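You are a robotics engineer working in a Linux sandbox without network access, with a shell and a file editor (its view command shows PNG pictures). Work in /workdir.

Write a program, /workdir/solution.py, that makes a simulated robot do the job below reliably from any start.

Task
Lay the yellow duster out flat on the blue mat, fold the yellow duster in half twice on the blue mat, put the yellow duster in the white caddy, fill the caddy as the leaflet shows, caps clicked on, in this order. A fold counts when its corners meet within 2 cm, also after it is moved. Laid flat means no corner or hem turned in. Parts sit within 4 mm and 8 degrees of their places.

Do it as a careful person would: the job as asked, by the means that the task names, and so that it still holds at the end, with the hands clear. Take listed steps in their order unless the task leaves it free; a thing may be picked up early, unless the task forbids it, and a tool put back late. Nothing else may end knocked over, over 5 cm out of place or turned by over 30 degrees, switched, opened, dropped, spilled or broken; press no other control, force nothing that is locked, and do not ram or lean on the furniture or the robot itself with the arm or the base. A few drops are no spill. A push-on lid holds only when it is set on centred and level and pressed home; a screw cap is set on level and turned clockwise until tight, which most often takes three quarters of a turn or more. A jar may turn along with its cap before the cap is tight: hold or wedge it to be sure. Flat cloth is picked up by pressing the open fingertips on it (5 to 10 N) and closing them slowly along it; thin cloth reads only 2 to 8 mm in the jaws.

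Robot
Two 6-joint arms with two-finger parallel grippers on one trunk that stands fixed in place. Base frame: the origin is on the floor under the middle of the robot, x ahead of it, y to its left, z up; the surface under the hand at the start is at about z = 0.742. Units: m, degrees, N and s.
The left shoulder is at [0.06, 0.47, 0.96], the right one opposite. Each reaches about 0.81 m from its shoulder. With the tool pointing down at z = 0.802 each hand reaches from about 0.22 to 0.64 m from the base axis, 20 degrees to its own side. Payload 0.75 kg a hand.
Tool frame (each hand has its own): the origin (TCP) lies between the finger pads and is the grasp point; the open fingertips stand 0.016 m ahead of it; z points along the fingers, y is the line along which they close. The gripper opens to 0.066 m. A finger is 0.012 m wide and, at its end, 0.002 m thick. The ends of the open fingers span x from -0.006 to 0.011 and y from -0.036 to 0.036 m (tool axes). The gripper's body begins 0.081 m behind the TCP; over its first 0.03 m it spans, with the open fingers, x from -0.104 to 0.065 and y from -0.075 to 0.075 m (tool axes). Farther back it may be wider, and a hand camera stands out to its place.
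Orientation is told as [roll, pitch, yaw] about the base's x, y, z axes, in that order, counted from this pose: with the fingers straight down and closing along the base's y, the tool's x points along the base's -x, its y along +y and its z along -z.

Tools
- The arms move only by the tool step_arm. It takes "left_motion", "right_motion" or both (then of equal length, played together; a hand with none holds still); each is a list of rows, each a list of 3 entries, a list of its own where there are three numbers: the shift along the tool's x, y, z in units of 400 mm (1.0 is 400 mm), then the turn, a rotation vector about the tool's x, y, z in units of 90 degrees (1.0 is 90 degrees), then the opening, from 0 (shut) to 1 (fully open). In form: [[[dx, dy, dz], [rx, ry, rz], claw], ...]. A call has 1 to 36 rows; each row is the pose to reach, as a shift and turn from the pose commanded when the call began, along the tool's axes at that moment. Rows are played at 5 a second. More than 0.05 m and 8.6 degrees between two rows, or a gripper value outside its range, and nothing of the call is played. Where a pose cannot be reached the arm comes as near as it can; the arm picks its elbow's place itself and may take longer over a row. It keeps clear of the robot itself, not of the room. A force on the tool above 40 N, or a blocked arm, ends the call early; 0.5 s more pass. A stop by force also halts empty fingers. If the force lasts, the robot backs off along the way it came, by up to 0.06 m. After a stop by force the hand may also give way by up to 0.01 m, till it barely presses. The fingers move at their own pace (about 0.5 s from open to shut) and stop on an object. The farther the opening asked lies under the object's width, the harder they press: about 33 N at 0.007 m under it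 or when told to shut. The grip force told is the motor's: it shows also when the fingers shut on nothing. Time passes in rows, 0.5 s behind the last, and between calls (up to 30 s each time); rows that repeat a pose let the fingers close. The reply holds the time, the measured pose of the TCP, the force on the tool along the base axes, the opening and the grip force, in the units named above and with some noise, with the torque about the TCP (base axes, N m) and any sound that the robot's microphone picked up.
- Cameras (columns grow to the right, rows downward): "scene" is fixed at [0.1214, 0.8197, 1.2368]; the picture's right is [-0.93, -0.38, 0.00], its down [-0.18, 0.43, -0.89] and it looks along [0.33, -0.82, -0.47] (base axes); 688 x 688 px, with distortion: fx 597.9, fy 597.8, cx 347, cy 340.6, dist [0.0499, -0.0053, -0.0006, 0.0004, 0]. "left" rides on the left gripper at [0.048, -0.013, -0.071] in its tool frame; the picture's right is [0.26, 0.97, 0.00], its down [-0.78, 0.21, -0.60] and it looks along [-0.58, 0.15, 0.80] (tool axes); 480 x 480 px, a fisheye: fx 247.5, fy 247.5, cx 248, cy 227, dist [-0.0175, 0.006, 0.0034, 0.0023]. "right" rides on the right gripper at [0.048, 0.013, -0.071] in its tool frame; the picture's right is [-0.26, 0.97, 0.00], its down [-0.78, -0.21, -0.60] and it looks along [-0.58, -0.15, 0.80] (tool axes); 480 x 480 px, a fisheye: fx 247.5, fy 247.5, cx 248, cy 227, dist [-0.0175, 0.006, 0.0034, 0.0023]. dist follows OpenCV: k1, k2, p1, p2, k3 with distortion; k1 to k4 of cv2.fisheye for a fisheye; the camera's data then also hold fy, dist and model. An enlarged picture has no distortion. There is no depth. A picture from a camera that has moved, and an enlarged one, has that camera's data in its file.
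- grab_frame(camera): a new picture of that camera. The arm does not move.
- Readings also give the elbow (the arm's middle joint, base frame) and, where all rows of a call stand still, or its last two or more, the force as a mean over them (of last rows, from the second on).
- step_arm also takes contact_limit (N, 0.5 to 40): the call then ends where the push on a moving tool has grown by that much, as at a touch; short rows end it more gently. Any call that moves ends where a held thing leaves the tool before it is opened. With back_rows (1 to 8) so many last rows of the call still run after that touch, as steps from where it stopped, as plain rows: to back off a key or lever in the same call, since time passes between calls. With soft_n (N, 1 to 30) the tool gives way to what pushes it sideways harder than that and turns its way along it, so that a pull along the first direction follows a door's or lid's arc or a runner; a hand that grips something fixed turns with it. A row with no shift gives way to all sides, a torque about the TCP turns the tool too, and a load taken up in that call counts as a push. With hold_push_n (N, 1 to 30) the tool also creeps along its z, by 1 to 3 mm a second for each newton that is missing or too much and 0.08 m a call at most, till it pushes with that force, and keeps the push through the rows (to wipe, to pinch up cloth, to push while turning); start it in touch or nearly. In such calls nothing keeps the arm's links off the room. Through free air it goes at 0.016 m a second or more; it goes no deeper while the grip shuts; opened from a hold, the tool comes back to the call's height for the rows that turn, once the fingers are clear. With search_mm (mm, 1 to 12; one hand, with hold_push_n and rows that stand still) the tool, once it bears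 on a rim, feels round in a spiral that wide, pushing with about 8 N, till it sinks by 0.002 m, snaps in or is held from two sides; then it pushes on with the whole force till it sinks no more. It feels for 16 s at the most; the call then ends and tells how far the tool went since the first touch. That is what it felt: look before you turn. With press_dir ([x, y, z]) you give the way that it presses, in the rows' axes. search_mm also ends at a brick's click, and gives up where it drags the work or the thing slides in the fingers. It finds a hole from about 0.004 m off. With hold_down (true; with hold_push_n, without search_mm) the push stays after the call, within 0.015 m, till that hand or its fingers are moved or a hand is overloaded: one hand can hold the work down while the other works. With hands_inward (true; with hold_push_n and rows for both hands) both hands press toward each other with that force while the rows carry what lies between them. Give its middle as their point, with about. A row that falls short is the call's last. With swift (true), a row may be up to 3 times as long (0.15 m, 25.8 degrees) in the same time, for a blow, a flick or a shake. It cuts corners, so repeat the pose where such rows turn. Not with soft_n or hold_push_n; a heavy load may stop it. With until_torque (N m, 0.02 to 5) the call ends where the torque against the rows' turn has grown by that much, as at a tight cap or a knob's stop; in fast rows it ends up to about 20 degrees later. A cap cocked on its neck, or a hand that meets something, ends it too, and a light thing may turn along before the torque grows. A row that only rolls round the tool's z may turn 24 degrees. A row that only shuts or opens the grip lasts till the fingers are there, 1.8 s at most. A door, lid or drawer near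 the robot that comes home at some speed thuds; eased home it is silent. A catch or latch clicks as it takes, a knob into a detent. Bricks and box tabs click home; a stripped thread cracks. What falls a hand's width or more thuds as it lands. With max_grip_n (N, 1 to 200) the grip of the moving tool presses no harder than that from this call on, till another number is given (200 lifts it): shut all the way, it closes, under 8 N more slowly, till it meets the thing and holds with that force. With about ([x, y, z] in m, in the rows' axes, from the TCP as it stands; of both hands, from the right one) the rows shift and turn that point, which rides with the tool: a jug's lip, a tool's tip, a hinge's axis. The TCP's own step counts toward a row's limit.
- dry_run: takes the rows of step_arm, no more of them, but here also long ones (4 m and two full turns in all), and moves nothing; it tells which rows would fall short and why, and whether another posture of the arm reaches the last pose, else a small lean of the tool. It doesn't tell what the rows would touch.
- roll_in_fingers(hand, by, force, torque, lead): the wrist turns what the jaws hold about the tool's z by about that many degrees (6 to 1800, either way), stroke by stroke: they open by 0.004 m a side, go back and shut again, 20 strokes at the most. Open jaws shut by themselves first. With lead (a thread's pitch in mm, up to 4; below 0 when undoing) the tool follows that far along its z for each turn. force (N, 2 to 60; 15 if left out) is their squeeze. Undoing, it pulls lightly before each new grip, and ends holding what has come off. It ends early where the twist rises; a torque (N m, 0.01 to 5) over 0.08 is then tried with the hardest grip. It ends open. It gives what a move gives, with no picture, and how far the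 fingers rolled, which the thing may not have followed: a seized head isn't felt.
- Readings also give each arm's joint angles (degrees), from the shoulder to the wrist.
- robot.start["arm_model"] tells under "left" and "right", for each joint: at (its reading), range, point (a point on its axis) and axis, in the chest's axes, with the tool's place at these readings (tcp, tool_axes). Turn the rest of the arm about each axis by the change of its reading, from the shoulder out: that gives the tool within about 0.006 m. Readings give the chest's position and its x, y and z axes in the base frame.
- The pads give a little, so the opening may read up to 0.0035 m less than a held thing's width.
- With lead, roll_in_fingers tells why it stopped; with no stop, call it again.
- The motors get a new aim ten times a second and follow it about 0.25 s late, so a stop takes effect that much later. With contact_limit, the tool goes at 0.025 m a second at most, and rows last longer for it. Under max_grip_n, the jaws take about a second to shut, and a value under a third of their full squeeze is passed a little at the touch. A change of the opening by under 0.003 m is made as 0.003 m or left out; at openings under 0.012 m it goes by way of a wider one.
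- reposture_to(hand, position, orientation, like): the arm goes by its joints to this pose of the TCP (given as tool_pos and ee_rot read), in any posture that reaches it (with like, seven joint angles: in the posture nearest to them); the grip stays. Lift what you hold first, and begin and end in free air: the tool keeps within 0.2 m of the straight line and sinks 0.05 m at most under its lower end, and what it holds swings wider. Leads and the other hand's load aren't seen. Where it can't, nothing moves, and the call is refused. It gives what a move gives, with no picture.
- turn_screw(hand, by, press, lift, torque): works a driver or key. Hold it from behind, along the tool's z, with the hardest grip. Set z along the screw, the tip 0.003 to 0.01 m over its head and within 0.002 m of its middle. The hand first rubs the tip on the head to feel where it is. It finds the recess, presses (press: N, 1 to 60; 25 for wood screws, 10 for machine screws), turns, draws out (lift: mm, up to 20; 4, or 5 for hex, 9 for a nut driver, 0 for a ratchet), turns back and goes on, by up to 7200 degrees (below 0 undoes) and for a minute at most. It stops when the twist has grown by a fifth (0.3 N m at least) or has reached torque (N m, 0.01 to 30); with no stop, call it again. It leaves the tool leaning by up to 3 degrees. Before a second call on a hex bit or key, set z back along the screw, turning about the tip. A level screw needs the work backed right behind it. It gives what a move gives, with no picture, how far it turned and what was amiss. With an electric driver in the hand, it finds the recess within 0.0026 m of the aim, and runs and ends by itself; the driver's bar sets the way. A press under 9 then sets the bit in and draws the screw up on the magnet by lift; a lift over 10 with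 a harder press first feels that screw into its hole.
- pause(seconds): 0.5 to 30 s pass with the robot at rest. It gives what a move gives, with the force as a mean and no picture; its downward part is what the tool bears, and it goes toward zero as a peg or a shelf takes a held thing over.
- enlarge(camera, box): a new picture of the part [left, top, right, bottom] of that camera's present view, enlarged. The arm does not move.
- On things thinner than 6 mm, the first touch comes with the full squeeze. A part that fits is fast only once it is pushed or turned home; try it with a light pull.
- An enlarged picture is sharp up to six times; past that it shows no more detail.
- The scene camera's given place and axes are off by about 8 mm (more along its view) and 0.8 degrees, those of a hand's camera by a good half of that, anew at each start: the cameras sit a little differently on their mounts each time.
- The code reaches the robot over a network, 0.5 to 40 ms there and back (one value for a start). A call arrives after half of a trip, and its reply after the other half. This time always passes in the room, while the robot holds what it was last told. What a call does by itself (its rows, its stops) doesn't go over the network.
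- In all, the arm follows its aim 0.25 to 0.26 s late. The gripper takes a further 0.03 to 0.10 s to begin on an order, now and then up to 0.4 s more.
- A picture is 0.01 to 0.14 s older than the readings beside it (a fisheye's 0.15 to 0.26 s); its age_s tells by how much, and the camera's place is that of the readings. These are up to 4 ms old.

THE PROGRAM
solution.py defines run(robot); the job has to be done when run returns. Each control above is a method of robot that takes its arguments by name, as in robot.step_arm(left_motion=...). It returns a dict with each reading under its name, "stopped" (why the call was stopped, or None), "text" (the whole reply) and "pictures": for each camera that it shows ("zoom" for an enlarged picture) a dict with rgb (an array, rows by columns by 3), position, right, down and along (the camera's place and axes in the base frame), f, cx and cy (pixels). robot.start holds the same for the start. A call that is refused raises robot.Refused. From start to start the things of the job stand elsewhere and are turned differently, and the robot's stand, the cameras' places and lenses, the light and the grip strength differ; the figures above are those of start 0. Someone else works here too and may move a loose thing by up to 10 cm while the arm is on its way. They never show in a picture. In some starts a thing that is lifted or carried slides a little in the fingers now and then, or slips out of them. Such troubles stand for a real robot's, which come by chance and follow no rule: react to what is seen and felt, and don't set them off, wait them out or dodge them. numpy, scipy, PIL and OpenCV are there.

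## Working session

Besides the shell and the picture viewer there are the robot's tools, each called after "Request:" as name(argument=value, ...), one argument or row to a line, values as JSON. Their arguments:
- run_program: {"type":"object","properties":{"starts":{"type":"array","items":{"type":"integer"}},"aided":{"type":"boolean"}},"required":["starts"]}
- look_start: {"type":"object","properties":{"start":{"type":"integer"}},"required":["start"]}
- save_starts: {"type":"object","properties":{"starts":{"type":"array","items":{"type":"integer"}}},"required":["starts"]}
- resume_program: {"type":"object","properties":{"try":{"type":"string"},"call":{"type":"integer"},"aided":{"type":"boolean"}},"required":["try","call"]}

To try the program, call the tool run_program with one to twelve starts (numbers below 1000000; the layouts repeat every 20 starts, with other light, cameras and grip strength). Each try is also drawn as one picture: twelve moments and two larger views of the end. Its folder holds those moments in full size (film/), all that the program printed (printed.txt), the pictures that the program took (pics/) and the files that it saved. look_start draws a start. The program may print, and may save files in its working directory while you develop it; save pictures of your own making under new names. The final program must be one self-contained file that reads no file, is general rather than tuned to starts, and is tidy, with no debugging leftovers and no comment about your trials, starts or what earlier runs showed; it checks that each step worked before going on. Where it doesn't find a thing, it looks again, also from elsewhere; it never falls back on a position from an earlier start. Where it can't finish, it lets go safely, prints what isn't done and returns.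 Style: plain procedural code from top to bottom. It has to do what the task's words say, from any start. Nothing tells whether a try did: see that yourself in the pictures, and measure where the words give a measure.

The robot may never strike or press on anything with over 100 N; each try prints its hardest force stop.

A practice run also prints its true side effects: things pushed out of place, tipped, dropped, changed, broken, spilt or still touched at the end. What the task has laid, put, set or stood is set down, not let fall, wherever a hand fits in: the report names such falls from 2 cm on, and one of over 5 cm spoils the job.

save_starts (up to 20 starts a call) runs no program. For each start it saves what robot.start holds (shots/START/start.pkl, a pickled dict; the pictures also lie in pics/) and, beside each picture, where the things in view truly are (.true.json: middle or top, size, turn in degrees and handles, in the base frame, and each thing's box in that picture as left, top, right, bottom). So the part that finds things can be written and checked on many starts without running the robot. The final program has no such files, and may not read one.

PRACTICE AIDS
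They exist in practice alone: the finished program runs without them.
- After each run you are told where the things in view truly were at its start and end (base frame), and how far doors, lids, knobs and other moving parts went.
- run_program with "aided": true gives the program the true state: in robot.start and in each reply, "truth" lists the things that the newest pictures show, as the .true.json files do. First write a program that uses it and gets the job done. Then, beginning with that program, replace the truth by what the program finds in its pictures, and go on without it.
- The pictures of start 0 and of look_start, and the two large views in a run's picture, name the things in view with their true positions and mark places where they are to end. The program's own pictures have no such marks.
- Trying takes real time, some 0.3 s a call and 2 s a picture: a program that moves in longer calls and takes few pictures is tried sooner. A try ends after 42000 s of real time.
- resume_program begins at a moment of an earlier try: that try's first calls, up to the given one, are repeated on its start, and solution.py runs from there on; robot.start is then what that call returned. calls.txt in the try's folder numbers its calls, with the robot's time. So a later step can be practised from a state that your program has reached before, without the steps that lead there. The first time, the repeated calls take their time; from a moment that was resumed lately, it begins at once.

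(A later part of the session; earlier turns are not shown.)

```bash
cd /workdir; cat src/j_fold.py
```

```text
# ---------------------------------------------------------------- folding the duster and putting it away

MARGIN = 0.008                           # how far the lower hem is laid bare for the second fold
SWEEP = 0.02                             # how far from its edge the folded duster is pinned to be taken up
LAYING = ((0.06, 1.04), (0.36, 0.82), (0.6, 0.5), (0.82, 0.24), (1, 0))      # share of the way, and of the hanging length that is still aloft


def tipped(R, toward, by):
    """Tool axes swung so that the fingers point more toward a direction of the plan."""
    return rotvec(np.radians(by) * np.cross(at_height(toward, 0), UP)) @ R


def pointing(hand, xy, height, R, toward, wish):
    """A pose with the shut fingertips at xy, swung toward a direction as nearly by the wished angle, and sideways as little, as reach and room allow."""
    room, side = obstacles(), direction(angle_of(toward) + 90)
    swings = [(by, aside) for by in np.arange(-50, 51, 2.5) for aside in np.arange(-40, 41, 2.5)]
    for by, aside in sorted(swings, key=lambda swing: (swing[0] - wish) ** 2 + 2 * swing[1] ** 2):
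        goal = tips_at(xy, MAT_Z + height, tipped(tipped(R, side, aside), toward, by), 0.0)
        if reachable(hand, *goal[:2], 0.004):
            body = fine_balls(*goal[:2], 0.012)
            if gap(body, room) > 0.005 and (body[:, 2] - body[:, 3])[body[:, 3] > 0].min() > MAT_Z + 0.004:
                return goal
    dbg('unreached', hand, np.round(xy, 3), height)  #DBG
    return holding(hand, xy, height, yaw_of(R))


def far_hand():
    """The hand that takes the far side of the strip for the second fold."""
    return "right" if S["mat"][1] < 0.035 else "left"


def fold_over(start, end, heading, slack, length):
    """Lift the held line, so that the cloth falls in half, and lay it down along a way: gently at first, lest a hem turn under."""
    (left, _), (right, _) = grip_of("left"), grip_of("right")
    middle, back, half = (left + right) / 2, unit(start - end), (norm(left - right) - slack) / 2 * direction(heading)
    axes = {h: turn_z(wrap(heading - angle_of(left - right))) @ S["aim"][h][1] for h in HANDS}
    marks = [(middle, 0.1)] + [(xy, length + 0.022) for xy in (middle, (middle + start) / 2, start)]
    marks += [(start + t * (end - start), max(0.02, share * length)) for t, share in LAYING]
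    inner = min(HANDS, key=lambda h: SIDE[h] * half[0])
    for _ in range(4):
        ways = {h: [pointing(h, xy + SIDE[h] * half, height, axes[h], back, 5) for xy, height in marks] for h in HANDS}
        if way_gap(ways) > 0.032:
            break
        axes[inner] = tipped(axes[inner], -SIDE[inner] * half, 4)
    move({h: way[:4] for h, way in ways.items()}, step=0.03, hold=2)
    peek('left', 'hang', 0.14)  #DBG
    if not still_held():
        return False
    move({h: way[4:] for h, way in ways.items()}, step=0.025, hold=1)
    peek('left', 'down', 0.14)  #DBG
    let_go(HANDS)
    return True


def first_fold(cloth):
    """Lift the duster by the middles of its sides and lay it down away from the robot, the lower half a little longer."""
    near, far = by_nearness(cloth["corners"])
    middles = {h: far[h] + (near[h] - far[h]) * 9 / 16 for h in HANDS}
    across = unit(middles["left"] - middles["right"])
    middles = {h: edge_at(cloth, middles[h], -SIDE[h] * across) for h in HANDS}
    found = pair_poses({h: pinch_options(h, middles[h] - SIDE[h] * 0.013 * across, angle_of(across), 0.044, 20, -SIDE[h] * 90) for h in HANDS})
    snap(cloth, found and found[1], 'flat')  #DBG
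    if not found or not pinch(found[1]):
        return False
    end = np.array([max(S["mat"][0] - MAT_HALF[0] + 0.025, 0.305) + 0.155, S["mat"][1] + np.clip(SIDE[far_hand()] * 0.06 - S["mat"][1], -0.03, 0.04)])
    return fold_over(end - [0.22, 0], end, 90, -0.002, 0.157)


def loose_corner(cloth, side):
    """The near corner, on a side, of the rectangle round the folded duster, and the two outward directions there."""
    near, far = by_nearness(cloth["box"])
    return near[side], np.array([unit(near[side] - far[side]), unit(near[side] - near[OTHER[side]])])


def extent(cloth, within=1.0):
    """The duster's depth and width, so far from its left and near sides."""
    corner, sides = loose_corner(cloth, "left")
    inside = (corner - cloth["outline"]) @ sides.T
    return np.ptp(inside[inside[:, 1] < within, 0]), np.ptp(inside[inside[:, 0] < within, 1])


def read_corner(hand, corner, sides, layers):
    """Look at the loose corners from close by.

    Returns that of the uppermost layer or None, the corner of the angle that holds them all, and those that stand out under it."""
    for near in (corner, corner - 0.025 * sides[0]):
        view = look(hand, box_round(near - 0.016 * sides.sum(0), 0.055))
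        at = at_height(near, ground_at(near - 0.03 * sides.sum(0)) + layers * LAYER + 0.002)
        top = top_corner(view, at, sides)
        DEV['log'][-1]['view'].update(tag='ply%d' % layers, at=at, sides=sides, top=top, lower=[])  #DBG
        if top is not None:
            outer, rim = outer_corners(view, at - layers * LAYER / 2 * UP, sides)
            lower = [point for point in outer if norm(point - top) > 0.007]
            DEV['log'][-1]['view'].update(lower=lower + [rim])  #DBG
            dbg('read', hand[0], (top * 1000).round().tolist(), 'rim', ((rim - top) * 1000).round().tolist(), [((p - top) * 1000).round().tolist() for p in lower])  #DBG
            return top, rim, sorted(lower, key=lambda point: -point @ sides[0])
    return None, None, []


def go_over_corners(corners):
    """Take hands over loose corners, from where they see them and can stroke them. Returns their poses, or None."""
    inward = {hand: -unit(sides.sum(0)) for hand, (_, sides) in corners.items()}
    found = pair_poses({h: corner_options(h, corners[h][0], inward[h], 0.026, STROKING, 3, angle_of(inward[h]), [0.03 * inward[h]]) for h in corners})
    hovers = found and {hand: raised((*goal[:2], JAW), 0.06) for hand, goal in found[1].items()}
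    if hovers:
        travel({hand: hovers.get(hand, rest_pose(hand)) for hand in HANDS}, hold=1)
    return hovers


def stroke_from(hovers, spots, slides, layers):
    """Go down from where the hands hover, stroke the duster from spots on by so much, and go back."""
    goals = {}
    for hand, spot in spots.items():
        p, R, _ = hovers[hand]
        goals[hand] = tips_at(spot, (p + R @ TIP)[2] - 0.06 + layers * LAYER, R, STROKING)
    move({hand: [raised(goal, 0.04), raised(goal, 0.012)] for hand, goal in goals.items()}, step=0.025)
    stroke(goals, slides)
    move({hand: [goal, hovers[hand]] for hand, goal in lifted_off(goals, 0.03).items()}, step=0.025, hold=1)


def even_out(cloth):
    """Stroke the corners of the strip's upper layer onto those of the lower one. Returns the middle between them, or None."""
    corners, short = {hand: loose_corner(cloth, hand) for hand in HANDS}, max(0.0, 2 * (extent(cloth)[0] - 0.18))
    hovers = go_over_corners({hand: (corner - short * sides[0], sides) for hand, (corner, sides) in corners.items()})
    below, open_hands = {}, list(HANDS)
    for attempt in range(6 if hovers else 0):
        spots, slides = {}, {}
        for hand in list(open_hands):
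            corner, sides = corners[hand]
            top, _, lower = read_corner(hand, corner - (attempt == 0) * short * sides[0], sides, 2)
            if attempt == 0 and lower:
                below[hand] = lower[0]
            if top is not None and hand in below:
                slide = below[hand] + [-0.001 + 0.001 * SIDE[hand], -0.0065 + 0.0015 * SIDE[hand]] - top
                if norm(slide) < 0.0045 + 0.0007 * attempt:
                    open_hands.remove(hand)
                else:
                    spots[hand], slides[hand] = top - (0.016, 0.016, 0.026)[attempt % 3] * sides.sum(0), at_most(slide, 0.04)
        tcloth('even%d' % attempt)  #DBG
        if not open_hands:
            return (below["left"] + below["right"]) / 2
        if len(below) < 2 or attempt == 5:
            break
        if spots:
            stroke_from(hovers, spots, slides, 2)
    return None


def hem_at(view, near, inward, z):
    """Where the duster begins, at a height, on the line through a point. Seen at a flat angle it looks pale."""
    line, (h, s, _) = near + np.arange(-0.02, 0.02, 0.00025)[:, None] * inward, hsv(view)
    seen = sample(((h > 25) & (h < 90) & (s > 0.2)).astype(np.float32), project(view, np.c_[line, np.full(len(line), z)])[None])[0]
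    return line[np.cumsum(0.4 - seen).argmax()]


def margin_at(hand, near, inward):
    """Look at the hem about a point. Returns where the duster begins, and how far its lower layer lies bare there."""
    view = look(hand, box_round(near + 0.01 * inward, 0.045))
    hem = hem_at(view, near, inward, MAT_Z + 0.001)
    edges = edges_at(view, at_height(hem + 0.005 * inward, MAT_Z + 0.004), -inward)
    DEV['log'][-1]['view'].update(tag='hem', at=at_height(hem, MAT_Z), sides=np.array([-inward, direction(angle_of(inward) + 90)]), top=edges[0][0] if edges else None, lower=[hem])  #DBG
    return hem, max(0.0, (edges[0][0] - hem) @ inward) if edges else 0.0


def press_on_margin(hand, goal, inward):
    """Bring the heels of the leaning fingertips to bear on the bare margin, by sight. Returns the pose that did it."""
    for attempt in range(4):
        press_down({hand: goal}, 7)
        p, R = pose(hand)
        heels = [p + R @ [HEEL, side * (goal[2] / 2 - 0.004), TIP[2]] for side in (-1, 1)]
        view = look(hand, box_round(heels[0] / 2 + heels[1] / 2, 0.035))
        lack = MARGIN - np.mean([(heel[:2] - hem_at(view, heel[:2], inward, heel[2])) @ inward for heel in heels])
        DEV['log'][-1]['view'].update(tag='heel', heels=heels, hems=[hem_at(view, heel[:2], inward, heel[2]) for heel in heels])  #DBG
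        dbg('heel', round((MARGIN - lack) * 1000, 1), 'z', round((heels[0][2] - MAT_Z) * 1000, 1))  #DBG
        if -0.002 < lack < 0.0018 or attempt == 3:
            break
        goal = slid(goal, at_most(0.6 * lack * inward, 0.005))
        move({hand: [lifted_off({hand: goal}, 0.012)[hand], raised(goal, 0.025), raised(goal, 0.011)]}, step=0.015)
    move(shifted([hand], {hand: 0.005 * inward}))
    return goal


def nip_crease(hand, goal, inward):
    """Pinch the crease; where that takes one layer alone, or none, once more a little farther out, or in. Returns the last pose."""
    nip({hand: goal})
    if width(hand) > 0.004:
        return goal
    goal = slid(goal, (0.004 if has_cloth(hand) else -0.004) * inward)
    dbg('REGRIP')  #DBG
    set_jaws({hand: goal[2]}, rows=3)
    move({hand: [lifted_off({hand: goal}, 0.012)[hand], raised(goal, 0.025), raised(goal, 0.011)]}, step=0.015)
    press_down({hand: goal}, 7)
    return goal


def second_fold(cloth, hem):
    """Lift the strip by its middle and lay it down toward the caddy.

    At the open side a margin of the lower hem is laid bare: the fingertips pinch that, and the pads take the upper hem with it."""
    far, outer, inner = by_nearness(cloth["corners"])[1], far_hand(), OTHER[far_hand()]
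    inward = -loose_corner(cloth, "left")[1][0]
    hem, crease = edge_at(cloth, hem, inward), edge_at(cloth, (far["left"] + far["right"]) / 2 + [0, 0.0045], -inward)

    def poses():
        ridge = angle_of(inward)
        found = pair_poses({inner: pinch_options(inner, hem + 0.0108 * inward, ridge, 0.044, 20, ridge, tilts=(42, 45)),
                            outer: pinch_options(outer, crease - 0.004 * inward, ridge, 0.044, 20, ridge, tilts=[12])}, 0.04)
        return found and found[1]

    goals = poses()
    snap(cloth, goals, 'strip')  #DBG
    if not goals:
        return False
    travel({inner: raised(goals[inner], 0.05), outer: raised(slid(goals[outer], [0.01, SIDE[outer] * 0.17]), 0.13)}, hold=1)
    for attempt in range(4):
        hem, bare = margin_at(inner, hem, inward)
        dbg('hem', hem.round(4), crease.round(4), 'bare', round(bare * 1000))  #DBG
        goals, lack = poses() or goals, MARGIN - bare
        if abs(lack) < 0.0021 or attempt == 3:
            break
        pushing = {inner: raised(slid(goals[inner], (bare + 0.0062) * inward), 2 * LAYER)}
        approach(pushing)
        stroke(pushing, {inner: (lack + 0.0025 * np.sign(lack)) * inward})
        move({inner: [lifted_off(pushing, 0.02)[inner], raised(goals[inner], 0.05)]}, step=0.025, hold=1)
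    move({outer: [raised(slid(goals[outer], [0.01, SIDE[outer] * 0.06]), 0.06), raised(goals[outer], 0.05)]})
    approach(goals)
    press_down({outer: goals[outer]}, 7)
    goals[inner] = press_on_margin(inner, goals[inner], inward)
    nip({inner: goals[inner]})
    peek(inner, 'nipped', 0.035)  #DBG
    if width(inner) >= 0.0024:
        goals[outer] = nip_crease(outer, goals[outer], inward)
    if width(inner) < 0.0024 or not take_up(goals) or not 0.0027 < width(inner) < 0.006:     # it does not hold both hems
        let_go(HANDS)
        return False
    peek(inner, 'lifted', 0.059)  #DBG
    x = (grip_of("left")[0] + grip_of("right")[0])[0] / 2
    end = np.array([x, max(S["mat"][1] - MAT_HALF[1] + 0.035, -0.1) if outer == "right" else 0.0])
    reach = np.sqrt(0.72 ** 2 - (grip_of("right")[0][0] - S["shoulder"]["right"][0]) ** 2) + S["shoulder"]["right"][1]
    return fold_over(np.array([x, min(end[1] + 0.23, reach)]), end, 90 + SIDE[inner] * 90, -0.003, 0.137)


def pat_down(hover, tip, outward):
    """Come down aslant on the uppermost corner's tip, so that it lies flat if it stood up, and go back."""
    goal = tips_at(tip - 0.005 * outward, ground_at(tip) + 4 * LAYER + 0.001, hover[1], STROKING)
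    move({"left": [raised(slid(goal, -back * outward), height) for back, height in ((0.024, 0.04), (0.02, 0.018), (0.002, 0.005))]}, step=0.02)
    move({"left": pressed("left", goal, 4)}, step=0.008, hold=1)
    move({"left": [lifted_off({"left": goal}, 0.03)["left"], hover]}, step=0.025, hold=1)


def square_up(cloth):
    """Pat the four loose corners down. Tells whether they meet."""
    corner, sides = loose_corner(cloth, "left")
    hovers = go_over_corners({"left": (corner, sides)})
    top, rim, _ = read_corner("left", corner, sides, 4) if hovers else (None, None, [])
    if top is None or norm(rim - top) > 0.025:
        return False
    pat_down(hovers["left"], top, unit(sides.sum(0)))
    top, rim, _ = read_corner("left", corner, sides, 4)
    return top is not None and np.all(sides @ (rim - top) < [0.0135, 0.012])


def sweep_axes(hand, points, inward):
    """The most upright tool axes, closing along inward, that reach all the points; or None."""
    for skew in (0, 7.5, 15, 22.5):
        heading = bearing(hand, points[0]) + wrap(angle_of(inward) + 90 - bearing(hand, points[0]), 180)
        heading += skew * np.sign(wrap(bearing(hand, points[0]) - heading))
        tilt = least_tilt(hand, points, heading, 45, 0.006, 7.5) or least_tilt(hand, points, heading, 45, 0.006)
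        if tilt is not None:
            return facing(heading, tilt)
    return None


def sweep_up(hand, edge, inward, R):
    """Pin all four layers with one fingertip, and with the other sweep their edge up against it. Tells whether cloth is held."""
    pin, thick = edge + SWEEP * inward, 4 * LAYER
    along = R[:2, 1] * np.sign(R[:2, 1] @ inward)

    def bearing_pose(opening):
        roll = np.degrees(np.arcsin(thick / max(opening, 3.5 * thick)))
        height = ground_at(edge) + 0.0055 * np.sqrt(1 - R[2, 2] ** 2) - 0.001 + min(thick, opening / 3.5) / 2
        return tips_at(pin - along * max(opening, 0.006) / 2, height, tipped(R, along, roll), opening)

    first = bearing_pose(SWEEP + 0.008)
    approach({hand: first})
    if not press_down({hand: first}, 8):
        return False
    rows = [slid(bearing_pose(opening), 0.004 * min(1, (k + 1) / 3) * inward) for k, opening in enumerate(np.linspace(first[2], 0.006, 7)[1:])]
    follow({hand: [pressed(hand, row, 8) for row in rows]}, max_grip_n=CLOTH_GRIP)
    set_jaws({hand: 0.0}, hold=1, max_grip_n=CLOTH_GRIP)
    move({hand: tips_at(pin + 0.004 * inward, MAT_Z + 0.03, R, 0.0)}, step=0.015, hold=1)
    peek(hand, 'swept')  #DBG
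    return has_cloth(hand)


def put_away(cloth, aside):
    """Take the folded duster up by its right side, so far from the middle of that, and draw it over the caddy's wall into the tray."""
    near, far = by_nearness(cloth["box"])
    centre, inward = cloth["box"].mean(0) + aside * unit(far["right"] - near["right"]), unit(near["left"] - near["right"])
    edge = edge_at(cloth, centre, inward)
    pin, R = edge + SWEEP * inward, sweep_axes("right", [at_height(edge + 0.01 * inward, MAT_Z + z) for z in (0.01, 0.05)], inward)
    snap(cloth, [edge], 'packet')  #DBG
    if R is None or not sweep_up("right", edge, inward, R):
        let_go(["right"])
        return False
    back = direction(S["caddy"][2] + 90)
    R, last = turn_z(wrap(angle_of(back) - angle_of(inward))) @ R, S["caddy"][:2] + ((pin - centre) @ inward - 0.004) * back + aside * direction(S["caddy"][2])
    marks = [(pin - 0.04 * inward, 0.05), (last + 0.17 * back, 0.07), (last + 0.07 * back, 0.07), (last + 0.012 * back, 0.045), (last, 0.02)]
    way = [pointing("right", xy, height, R, back, 0) for xy, height in marks if (pin - xy) @ back > 0.03]
    move({"right": way}, step=0.02)
    peek('right', 'in', 0.14)  #DBG
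    held = has_cloth("right")
    let_go(["right"], 0.03)
    return held


def packet_meets(cloth):
    """Look at the loose corners in the tray from outside them. Tells whether they still meet."""
    corner, sides = loose_corner(cloth, "left")
    for heading in (-45, -30, -15, 0):
        goal = tips_at(corner - 0.012 * sides.sum(0), FLOOR_Z + 0.085, facing(heading), JAW)
        if reachable("right", *goal[:2]):
            break
    travel({"right": goal, "left": rest_pose("left")}, hold=1)
    top, rim, _ = read_corner("right", corner, sides, 4)
    return top is not None and norm(rim - top) < 0.014


def measures(cloth, least, most, within=1.0):
    """Tells whether the duster's depth and width lie between two pairs of values. A layer that is off, seen or not, changes them."""
    dbg('SIZE', [round(x * 1000) for x in extent(cloth, within)], round(cloth['share'], 3))  #DBG
    return np.all(np.less(least, extent(cloth, within)) & np.less(extent(cloth, within), most))


def is_packet(cloth, deepest=0.175):
    return cloth["share"] < 0.3 and measures(cloth, (0.154, 0.154), (deepest, 0.172), 0.06)


def fold_twice(cloth):
    """Fold the flat duster in half, and in half again. Returns what is then seen of it, and whether its corners meet."""
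    mark('FLAT', cloth)  #DBG
    folded, cloth = first_fold(cloth), find_cloth(work_centre())
    mark('FOLD1', cloth)  #DBG
    if not folded or not measures(cloth, (0.169, 0.3), (0.205, 0.34)):
        return cloth, False
    hem, cloth = even_out(cloth), find_cloth(work_centre())
    mark('ALIGNED', cloth)  #DBG
    if hem is None or not measures(cloth, (0.156, 0.3), (0.169, 0.335)):
        return cloth, False
    folded, cloth = second_fold(cloth, hem), find_cloth(work_centre())
    mark('FOLD2', cloth)  #DBG
    if not folded or not is_packet(cloth, 0.178):
        return cloth, False
    square, cloth = square_up(cloth), find_cloth(cloth["centre"])
    mark('EVEN2', cloth)  #DBG
    return cloth, square and is_packet(cloth)


def into_tray(cloth):
    """Put the folded duster in the caddy. Returns what is then seen of it, and whether it lies in the tray with its corners together."""
    find_caddy()
    for aside in (0.005, 0.022, -0.014):
        carried = put_away(cloth, aside)
        cloth = find_cloth(S["caddy"][:2] if carried else cloth["centre"], 0.2)
        mark('TRAY' if carried else 'NOPUT', cloth)  #DBG
        if not is_packet(cloth):
            break
        reach = np.abs((cloth["outline"] - S["caddy"][:2]) @ turn_z(S["caddy"][2])[:2, :2]).max()
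        dbg('reach', round(reach * 1000))  #DBG
        if reach < TRAY_HALF + 0.004:
            return cloth, packet_meets(cloth)
        if not on_mat(cloth["corners"]):
            break
    return cloth, False


def stow_duster(cloth):
    """Lay the duster out, fold it and put it in the caddy. Where a check fails, open it out again and begin anew."""
    toward, done = unit([1, -0.35]), False
    while not done:
        cloth, done = fold_twice(lay_flat(cloth, toward))
        if done:
            cloth, done = into_tray(cloth)
        toward = direction(135 if cloth["share"] < 0.4 else 180)
        dbg('VERDICT', done)  #DBG
```

```bash
cd /workdir; cat src/a_head.py src/c_motion.py src/g_clothsee.py
```

```text
"""Lay out and fold the duster, put it in the caddy, then stand the cleaning kit in the caddy's wells.

Lengths are in metres and angles in degrees unless a name says otherwise. All poses are true poses in
the base frame: the motion layer makes up for joint offsets, sag and friction.
"""
import cv2
import numpy as np
from scipy import ndimage, signal
from scipy.optimize import least_squares
from scipy.spatial.transform import Rotation

HANDS = ("left", "right")
SIDE = {"left": 1, "right": -1}
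OTHER = {"left": "right", "right": "left"}
UP = np.array([0.0, 0.0, 1.0])

MAT_Z = 0.742
TABLE_Z = 0.740
MAT_HALF = np.array([0.2193, 0.2143])

JAW = 0.066
TIP = np.array([0.0025, 0.0, 0.016])     # middle of the fingertips, tool frame
HEEL = 0.008                             # how far their edge runs toward the hand's camera

S = {}                                   # everything that is learnt while the program runs


class GiveUp(Exception):
    """A step cannot be finished."""


# ---------------------------------------------------------------- motion

FRICTION = np.radians([0.28, 0.27, 0.48, 0.14, 0.14, 0.34])     # how far a moving joint trails its command, without load


def begin(robot):
    start = robot.start
    chest = np.array(start["chest position"])
    S.clear()
    S.update(robot=robot, shoulder={}, offset={}, mount={}, mount_read={}, command={}, aim={}, lead={},
             joints={}, lens=start["pictures"], gain={}, scene_fix=np.zeros(6), parts={}, tables={}, adrift=set(), clicks=0)
    S.update({"last seen": {}, "stowed": set(), "side shift": np.zeros(3)})
    for hand in HANDS:
        S["shoulder"][hand] = np.round(chest, 2) + [0.06, 0.47 * SIDE[hand], 0]
        S["offset"][hand] = np.zeros(6)
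        S["lead"][hand] = np.zeros(6)
    take_readings(start)
    for hand in HANDS:
        p, R = read_pose(hand)
        picture = start["pictures"][hand]
        S["mount_read"][hand] = (R.T @ (picture["position"] - p), R.T @ camera_axes(picture))
        S["mount"][hand] = np.zeros(6)
        S["aim"][hand] = (p, R, min(start[hand + "_grip_width"], JAW))
        lose_track(hand)


def read_pose(hand):
    reply = S["reply"]
    R = Rotation.from_euler("xyz", reply[hand + "_ee_rot"], degrees=True).as_matrix() @ DOWN
    return np.array(reply[hand + "_tool_pos"]), R


def take_readings(reply):
    S["reply"] = reply
    S["clicks"] += any(sound in str(reply.get("heard")) for sound in ("click", "snap"))
    for hand in HANDS:
        told = np.radians(np.delete(reply[hand + "_joint angles"], 2))
        S["joints"][hand] = inverse(hand, *read_pose(hand), told)


def pose(hand):
    """Where the TCP truly is, and its axes."""
    return forward(hand, S["joints"][hand] + S["offset"][hand])[:2]


def width(hand):
    return S["reply"][hand + "_grip_width"]


def tcp_for(tips, R):
    """The TCP that puts the middle of the fingertips at tips."""
    return np.asarray(tips, float) - R @ TIP


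def friction(hand, q):
    return FRICTION + [0, 0.5, 0, 0, 0, 0] * np.abs(sag(hand, q))


def command_for(hand, q):
    """The pose to command so that the motors come to the angles q."""
    return forward(hand, q - sag(hand, q) + friction(hand, q) * S["lead"][hand])[:2]


def lose_track(hand, opening=None):
    """After a move that the robot ended or steered by itself, go on from where the hand is."""
    S["aim"][hand] = (*pose(hand), S["aim"][hand][2] if opening is None else opening)
    S["lead"][hand] = np.zeros(6)
    S["command"][hand] = command_for(hand, S["joints"][hand])
    S["adrift"].add(hand)


def find_track(hand):
    """In free air, command a pose outright, so that the commanded pose is known again and the wrist is not flipped."""
    q = inverse(hand, *read_pose(hand))
    p, R = command_for(hand, q)
    try:
        reply = S["robot"].reposture_to(hand=hand, position=p.tolist(), like=np.insert(np.degrees(q), 2, 0).tolist(),
                                        orientation=Rotation.from_matrix(R @ DOWN).as_euler("xyz", degrees=True).tolist())
    except S["robot"].Refused:
        return
    take_readings(reply)
    S["command"][hand] = (p, R)
    S["adrift"].discard(hand)


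def send(rows, **options):
    """Play commanded poses (position, axes, opening), as many for each hand. Returns why it stopped, or None."""
    count = len(next(iter(rows.values())))
    size = int(np.ceil(count / np.ceil(count / 36)))
    for first in range(0, count, size):
        motions = {}
        for hand, poses in rows.items():
            p0, R0 = S["command"][hand]
            motions[hand + "_motion"] = [
                [(R0.T @ (p - p0) / 0.4).tolist(), (rotlog(R0.T @ R) / (np.pi / 2)).tolist(),
                 float(np.clip(opening / JAW, 0, 1))] for p, R, opening in poses[first:first + size]]
        reply = S["robot"].step_arm(**motions, **options)
        take_readings(reply)
        stopped = reply["stopped"] or ("out of reach" if "out of reach" in reply["text"] else None)
        for hand, poses in rows.items():
            S["command"][hand] = poses[first:first + size][-1][:2]
            if stopped:
                lose_track(hand, poses[first:first + size][-1][2])
        if reply["stopped"] and len(rows) == 1:
            lose_track(OTHER[next(iter(rows))])       # a stop also resets the command of the hand that holds still
        if stopped:
            return stopped
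    return None


def follow(paths, hold=0, **options):
    """Move through true poses, one a row, and then rest for hold rows."""
    rows = {}
    for hand, path in paths.items():
        before = inverse(hand, *S["aim"][hand][:2], S["joints"][hand])
        rows[hand] = []
        for p, R, opening in path:
            q = inverse(hand, p, R, before)
            lead = S["lead"][hand]
            extra = (lead - np.clip(lead, -1, 1)) * np.exp(-np.abs(q - before).max() / np.radians(12))
            S["lead"][hand] = np.clip(lead + (q - before) / np.radians(0.12), np.minimum(extra, 0) - 1, np.maximum(extra, 0) + 1)
            rows[hand].append((*command_for(hand, q - S["offset"][hand]), opening))
            before = q
        S["aim"][hand] = path[-1]
    rows = split_long_rows(rows)
    return send({hand: r + [r[-1]] * hold for hand, r in rows.items()}, **options)


def blend(a, b, t):
    return a[0] + (b[0] - a[0]) * t, a[1] @ rotvec(rotlog(a[1].T @ b[1]) * t), a[2] + (b[2] - a[2]) * t


def stride(a, b, step, turn):
    return max(norm(b[0] - a[0]) / step, np.degrees(norm(rotlog(a[1].T @ b[1]))) / turn)


def split_long_rows(rows):
    last = {hand: (*S["command"][hand], r[0][2]) for hand, r in rows.items()}
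    out = {hand: [] for hand in rows}
    for i in range(len(next(iter(rows.values())))):
        parts = int(max(stride(last[h], rows[h][i], 0.0495, 8.5) for h in rows)) + 1
        for hand in rows:
            out[hand] += [blend(last[hand], rows[hand][i], k / parts) for k in range(1, parts + 1)]
            last[hand] = rows[hand][i]
    return out


def move(goals, step=0.042, turn=7.2, hold=0, **options):
    """Move hands along straight lines through waypoints (position, axes, opening); None keeps a value."""
    ways = {}
    for hand, points in goals.items():
        ways[hand] = [S["aim"][hand]]
        for point in points if isinstance(points, list) else [points]:
            point = tuple(point) + (None,) * (3 - len(point))
            ways[hand].append(tuple(old if new is None else new for old, new in zip(ways[hand][-1], point)))
    legs = max(len(way) for way in ways.values()) - 1
    for way in ways.values():
        way += [way[-1]] * (legs + 1 - len(way))
    lengths = [max(max(stride(w[i], w[i + 1], step, turn), abs(w[i + 1][2] - w[i][2]) / 0.03, 1e-3)
                   for w in ways.values()) for i in range(legs)]
    ends = np.cumsum([0] + lengths)
    count = int(np.ceil(ends[-1] + (1.0 if ends[-1] > 1 else 0)))
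    pace = np.minimum(1, np.minimum(np.arange(count) + 0.7, (count - np.arange(count) - 0.5) / 1.3))
    marks = np.interp(np.cumsum(pace) / pace.sum() * ends[-1], ends, np.arange(legs + 1))
    paths = {hand: [blend(way[min(int(m), legs - 1)], way[min(int(m), legs - 1) + 1], m - min(int(m), legs - 1))
                    for m in marks] for hand, way in ways.items()}
    return follow(paths, hold, **options)


def set_jaws(openings, rows=1, hold=0, **options):
    """Open or shut the fingers over so many rows while the arms hold their commands."""
    poses = {}
    for hand, opening in openings.items():
        p, R, before = S["aim"][hand]
        poses[hand] = [(*S["command"][hand], o) for o in list(np.linspace(before, opening, rows + 1)[1:]) + [opening] * hold]
        S["aim"][hand] = (p, R, opening)
    return send(poses, **options)


def miss(hand):
    """From where the TCP is to where it should be."""
    return S["aim"][hand][0] - pose(hand)[0]


def settle(hands, tolerance=0.001, tries=3, slack=0.0):
    """Take out what sag and friction have left of the error, in free air. The height may stay off by slack."""
    for _ in range(tries):
        rows = {}
        for hand in hands:
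            p, R, opening = S["aim"][hand]
            p = p - np.clip(miss(hand)[2], -slack, slack) * UP
            if norm(p - pose(hand)[0]) < tolerance and norm(rotlog(R.T @ pose(hand)[1])) < np.radians(1):
                continue
            now = S["joints"][hand]
            q = inverse(hand, p, R, now) - S["offset"][hand]
            lead = (inverse(hand, *S["command"][hand], now) + sag(hand, now) - now) / friction(hand, now)
            way = np.sign(q - now) * (np.abs(q - now) > np.radians(0.07))
            S["lead"][hand] = np.where(way == 0, 0.8 * lead, way * np.clip(way * lead, 0.85, 3))
            rows[hand] = [(*command_for(hand, q), opening)]
        if not rows:
            return
        send(split_long_rows(rows))



# ---------------------------------------------------------------- seeing the duster

SIDE_LENGTH = 0.313
CELL = 0.0015
PLAN = np.stack([*np.meshgrid(np.arange(0.15, 0.87, CELL), np.arange(-0.6, 0.68, CELL), indexing="ij")], -1)


def cloth_mask(view):
    h, s, v = hsv(view)
    sure = tidy((h > 40) & (h < 62) & (s > 0.5) & (v > 25), 2)
    return tidy((h > 38) & (h < 90) & (s > 0.25) & grow(sure, 8))


def bare_mask(view):
    """Where the mat, the table or the caddy is seen."""
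    h, s, v = hsv(view)
    return ((h > 150) & (h < 250) & (s > 0.15) & (v > 50) & ((h > 196) | (s < 0.4))) | ((s < 0.3) & (v > 100))


def footprint(views, heights):
    """The cells of the plan over which, at one of the heights, some camera sees the duster and none sees past it."""
    masks = [(cloth_mask(view), bare_mask(view)) for view in views]
    found = np.zeros(PLAN.shape[:2], bool)
    for z in heights:
        points = np.dstack([PLAN, np.full(PLAN.shape[:2], MAT_Z + z)])
        seen, past = np.zeros_like(found), np.zeros_like(found)
        for view, (cloth, bare) in zip(views, masks):
            pixels = project(view, points)
            seen |= sample(cloth.astype(np.float32), pixels) > 0.5
            past |= sample((bare & ~cloth).astype(np.float32), pixels) > 0.5
        found |= seen & ~past
    labels, count = ndimage.label(tidy(found, 2))
    sizes = np.bincount(labels.ravel())[1:]
    return ndimage.binary_fill_holes(labels == 1 + sizes.argmax()) if count and sizes.max() * CELL ** 2 > 0.004 else None


def outline_of(cells, spacing=0.002):
    """Evenly spaced points round a footprint, anticlockwise."""
    contour = max(cv2.findContours(cells.astype(np.uint8), cv2.RETR_EXTERNAL, cv2.CHAIN_APPROX_NONE)[0], key=len)[:, 0]
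    points = ndimage.gaussian_filter1d(PLAN[contour[:, 1], contour[:, 0]], 1.0, axis=0, mode="wrap")
    if cv2.contourArea(points.astype(np.float32), True) < 0:
        points = points[::-1]
    points = np.vstack([points, points[:1]])
    along = np.r_[0, np.cumsum(norm(np.diff(points, axis=0)))]
    marks = np.arange(0, along[-1], spacing)
    return np.c_[np.interp(marks, along, points[:, 0]), np.interp(marks, along, points[:, 1])]


def cross(a, b):
    return a[..., 0] * b[..., 1] - a[..., 1] * b[..., 0]


def inner_angles(outline, span):
    ahead, behind = np.roll(outline, -span, 0) - outline, np.roll(outline, span, 0) - outline
    return np.degrees(np.arctan2(cross(ahead, behind), (ahead * behind).sum(1))) % 360


def outline_tips(outline):
    """The outline's convex vertices: place, inward direction, angle and index."""
    angles = inner_angles(outline, 10)
    found = []
    for i in np.flatnonzero((angles < 150) & (angles == ndimage.minimum_filter1d(angles, 21, mode="wrap"))):
        ahead = np.roll(outline, -i, 0)
        behind = np.roll(ahead[::-1], 1, 0)
        a, b = unit(ahead[13] - ahead[3]), unit(behind[13] - behind[3])
        found.append(dict(at=outline[i], inward=unit(unit(ahead[18] - ahead[0]) + unit(behind[18] - behind[0])), index=i,
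                          angle=np.degrees(np.arctan2(cross(a, b), a @ b))))
    return found


def bulge(outline, a, b):
    """How far the outline strays from the straight line between two of its points, the shorter way round."""
    i, j = sorted(norm(outline - point).argmin() for point in (a, b))
    between = outline[i:j + 1] if j - i < len(outline) / 2 else np.vstack([outline[j:], outline[:i + 1]])
    return np.abs(cross(between - a, unit(b - a))).max()


def edge_at(cloth, near, inward):
    """The point of the outline on the line through a point, on the side that inward points away from."""
    off = cloth["outline"] - near
    return near + inward * (off[np.abs(cross(off, inward)) < 0.012] @ inward).min()


def survey_pose(hand, centre, height=1.13):
    heading = bearing(hand, centre)
    out = min(0.46, norm(centre[:2] - S["shoulder"][hand][:2]) - 0.13)
    return at_height(S["shoulder"][hand][:2] + out * direction(heading), height), facing(heading, 8), JAW


def box_round(centre, half, top=MAT_Z):
    return np.array([[centre[0] + a * half, centre[1] + b * half, z] for a in (-1, 0, 1) for b in (-1, 0, 1) for z in (MAT_Z, top)])


def quad_of(outline):
    """The four corners of a roughly rectangular outline, anticlockwise, and those of the least rectangle round it."""
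    box = cv2.boxPoints(cv2.minAreaRect((outline * 1000).astype(np.float32))).astype(float) / 1000
    box = box if cross(box[1] - box[0], box[2] - box[1]) > 0 else box[::-1]
    outward = unit(box - np.roll(box, 1, 0)) + unit(box - np.roll(box, -1, 0))
    return np.array([sharpened(outline, i) for i in (outline @ outward.T).argmax(0)]), box


def sharpened(outline, index):
    """Where the two sides of a rounded vertex meet."""
    ahead = np.roll(outline, -index, 0)
    behind = np.roll(ahead[::-1], 1, 0)
    (p, a), (q, b) = [(side[5:12].mean(0), unit(side[14:22].mean(0) - side[5:12].mean(0))) for side in (ahead, behind)]
    shift = p + a * cross(q - p, b) / (cross(a, b) + 1e-9) - outline[index]
    return outline[index] + shift * min(1, 0.008 / norm(shift))


def describe_cloth(views, heights=(0.002, 0.012, 0.024)):
    cells = footprint(views, heights)
    if cells is None:
        return None
    outline = outline_of(cells)
    corners, box = quad_of(outline)
    return dict(views=views, outline=outline, tips=outline_tips(outline), centre=PLAN[cells].mean(0),
                share=cells.sum() * (CELL / SIDE_LENGTH) ** 2, corners=corners, box=box)


def survey(centre, half=0.25):
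    """Look down on the duster from two places: with both hands, or with one where it lies to a side."""
    if abs(centre[1]) < 0.21:
        travel({hand: survey_pose(hand, centre) for hand in HANDS}, hold=1)
        return describe_cloth([look(hand, box_round(centre, half)) for hand in HANDS])
    hand, views = "left" if centre[1] > 0 else "right", []
    for shift in ([0.06, 0.05], [0.0, -0.12]):
        R = facing(bearing(hand, centre), 8)
        p = pulled_in(hand, at_height(centre + np.multiply(shift, [1, SIDE[hand]]), 1.02), R)
        travel({hand: (p, R, JAW), OTHER[hand]: rest_pose(OTHER[hand])}, hold=1)
        views.append(look(hand, box_round(centre, 0.7 * half)))
    return describe_cloth(views)


def find_cloth(near, half=0.25):
    """Look for the duster about a place, and then all over the table."""
    for spot in [near] + list(S["mat"][:2] + np.array([[0, 0], [-0.1, 0.34], [-0.05, -0.34], [0.15, 0.3]])):
        cloth = survey(spot, half)
        if cloth is not None and np.abs(cloth["outline"] - spot).max() > 0.96 * half:
            cloth = survey(cloth["centre"], 0.28)
        if cloth is not None:
            return cloth
        half = 0.3
    raise GiveUp("the duster was not found")


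def cloth_light(view):
    """The logarithm of the duster's brightness, far less beside it; where fingers are in the way; and where the duster is."""
    if "light" not in view:
        light, seen = np.log(view["rgb"][..., :2].astype(np.float32).mean(2) + 5), cloth_mask(view)
        view["light"] = np.dstack([np.where(seen, light, light - 0.6), grow(finger_mask(view), 14), seen]).astype(np.float32)
    return view["light"]


def edges_at(view, at, outward):
    """The edges that are met on the way out through a point, each as a point and a direction. The last is the outline.

    The edge of a layer that lies on another shows as a thin dark line."""
    along = np.array([-outward[1], outward[0], 0])
    out, across, slopes = np.arange(-0.045, 0.06, 0.0005), np.arange(-0.011, 0.0111, 0.001), np.arange(-0.3, 0.31, 0.05)
    outward, drops = at_height(outward, 0), []
    for slope in slopes:
        points = at + (out[:, None] + slope * across)[..., None] * outward + across[:, None] * along
        light, hidden, seen = cv2.split(sample(cloth_light(view), project(view, points), 1))
        light = ndimage.gaussian_filter1d(ndimage.uniform_filter1d(light, 5, axis=1), 1.0, axis=0)
        lines = ndimage.grey_closing(light, size=(13, 1)) - light
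        steps = np.roll(light, 2, 0) - np.roll(light, -2, 0) - 0.15
        drops.append(np.median(np.maximum(lines, steps) * (ndimage.maximum_filter(hidden, 7) < 0.5), axis=1)[:-2])
    drop = np.max(drops, axis=0)
    drop[:6] = 0
    last = np.flatnonzero((seen[:, len(across) // 2] > 0.5) & (hidden[:, len(across) // 2] < 0.5))
    peaks = signal.find_peaks(drop, 0.04, distance=5, prominence=0.025)[0]
    return [((at + out[i] * outward)[:2], unit(along + slopes[np.array(drops)[:, i - 1:i + 2].sum(1).argmax()] * outward)[:2])
            for i in peaks if len(last) and i < last[-1] + 4]


def top_corner(view, near, sides):
    """The corner of the uppermost layer, looked for about a point; sides are the two outward directions there."""
    corner = near[:2] - 0.02 * (sides[0] + sides[1])
    edges = [(corner, sides[1]), (corner, sides[0])]
    for i in (0, 1, 0, 1):
        found = edges_at(view, at_height(corner - 0.014 * sides[1 - i], near[2]), sides[i])
        if not found:
            return None
        edges[i] = found[0]
        (p, a), (q, b) = edges
        corner = p + a * cross(q - p, b) / cross(a, b)
    return corner


def outer_corners(view, near, sides):
    """The corners of the duster's outline about a point that point out between two directions, and the corner of the angle that just holds them."""
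    steps = np.arange(-0.06, 0.04, 0.0005)
    plan = near[:2] + steps[:, None, None] * sides[0] + steps[:, None] * sides[1]
    pixels = project(view, np.dstack([plan, np.full(plan.shape[:2], near[2])]))
    seen, hidden = sample(cloth_mask(view).astype(np.float32), pixels) > 0.5, sample(cloth_light(view), pixels, 1)[..., 1] > 0.5
    contours = cv2.findContours(seen.astype(np.uint8), cv2.RETR_EXTERNAL, cv2.CHAIN_APPROX_NONE)[0]
    if not contours:
        return [], near[:2]
    cells = max(contours, key=len)[:, 0]
    reach = ndimage.gaussian_filter1d(cells.sum(1).astype(float), 1, mode="wrap")
    peaks = signal.find_peaks(np.roll(reach, -reach.argmin()), prominence=4)[0] + reach.argmin()
    close = cells[np.abs(cells - cells[reach.argmax()]).max(1) < 70]
    return ([plan[row, column] for column, row in cells[peaks % len(cells)] if min(row, column) > 10 and not hidden[row, column]],
            plan[close[:, 1].max(), close[:, 0].max()])


def on_mat(points, margin=0.0):
    return (np.abs((points - S["mat"][:2]) @ turn_z(S["mat"][2])[:2, :2]) < MAT_HALF - margin).all()


def ground_at(xy):
    """The height of what a thing lies or stands on there."""
    if "caddy" in S and np.abs((xy[:2] - S["caddy"][:2]) @ turn_z(S["caddy"][2])[:2, :2]).max() < TRAY_HALF:
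        return FLOOR_Z
    return MAT_Z if on_mat(xy[:2]) else TABLE_Z
```

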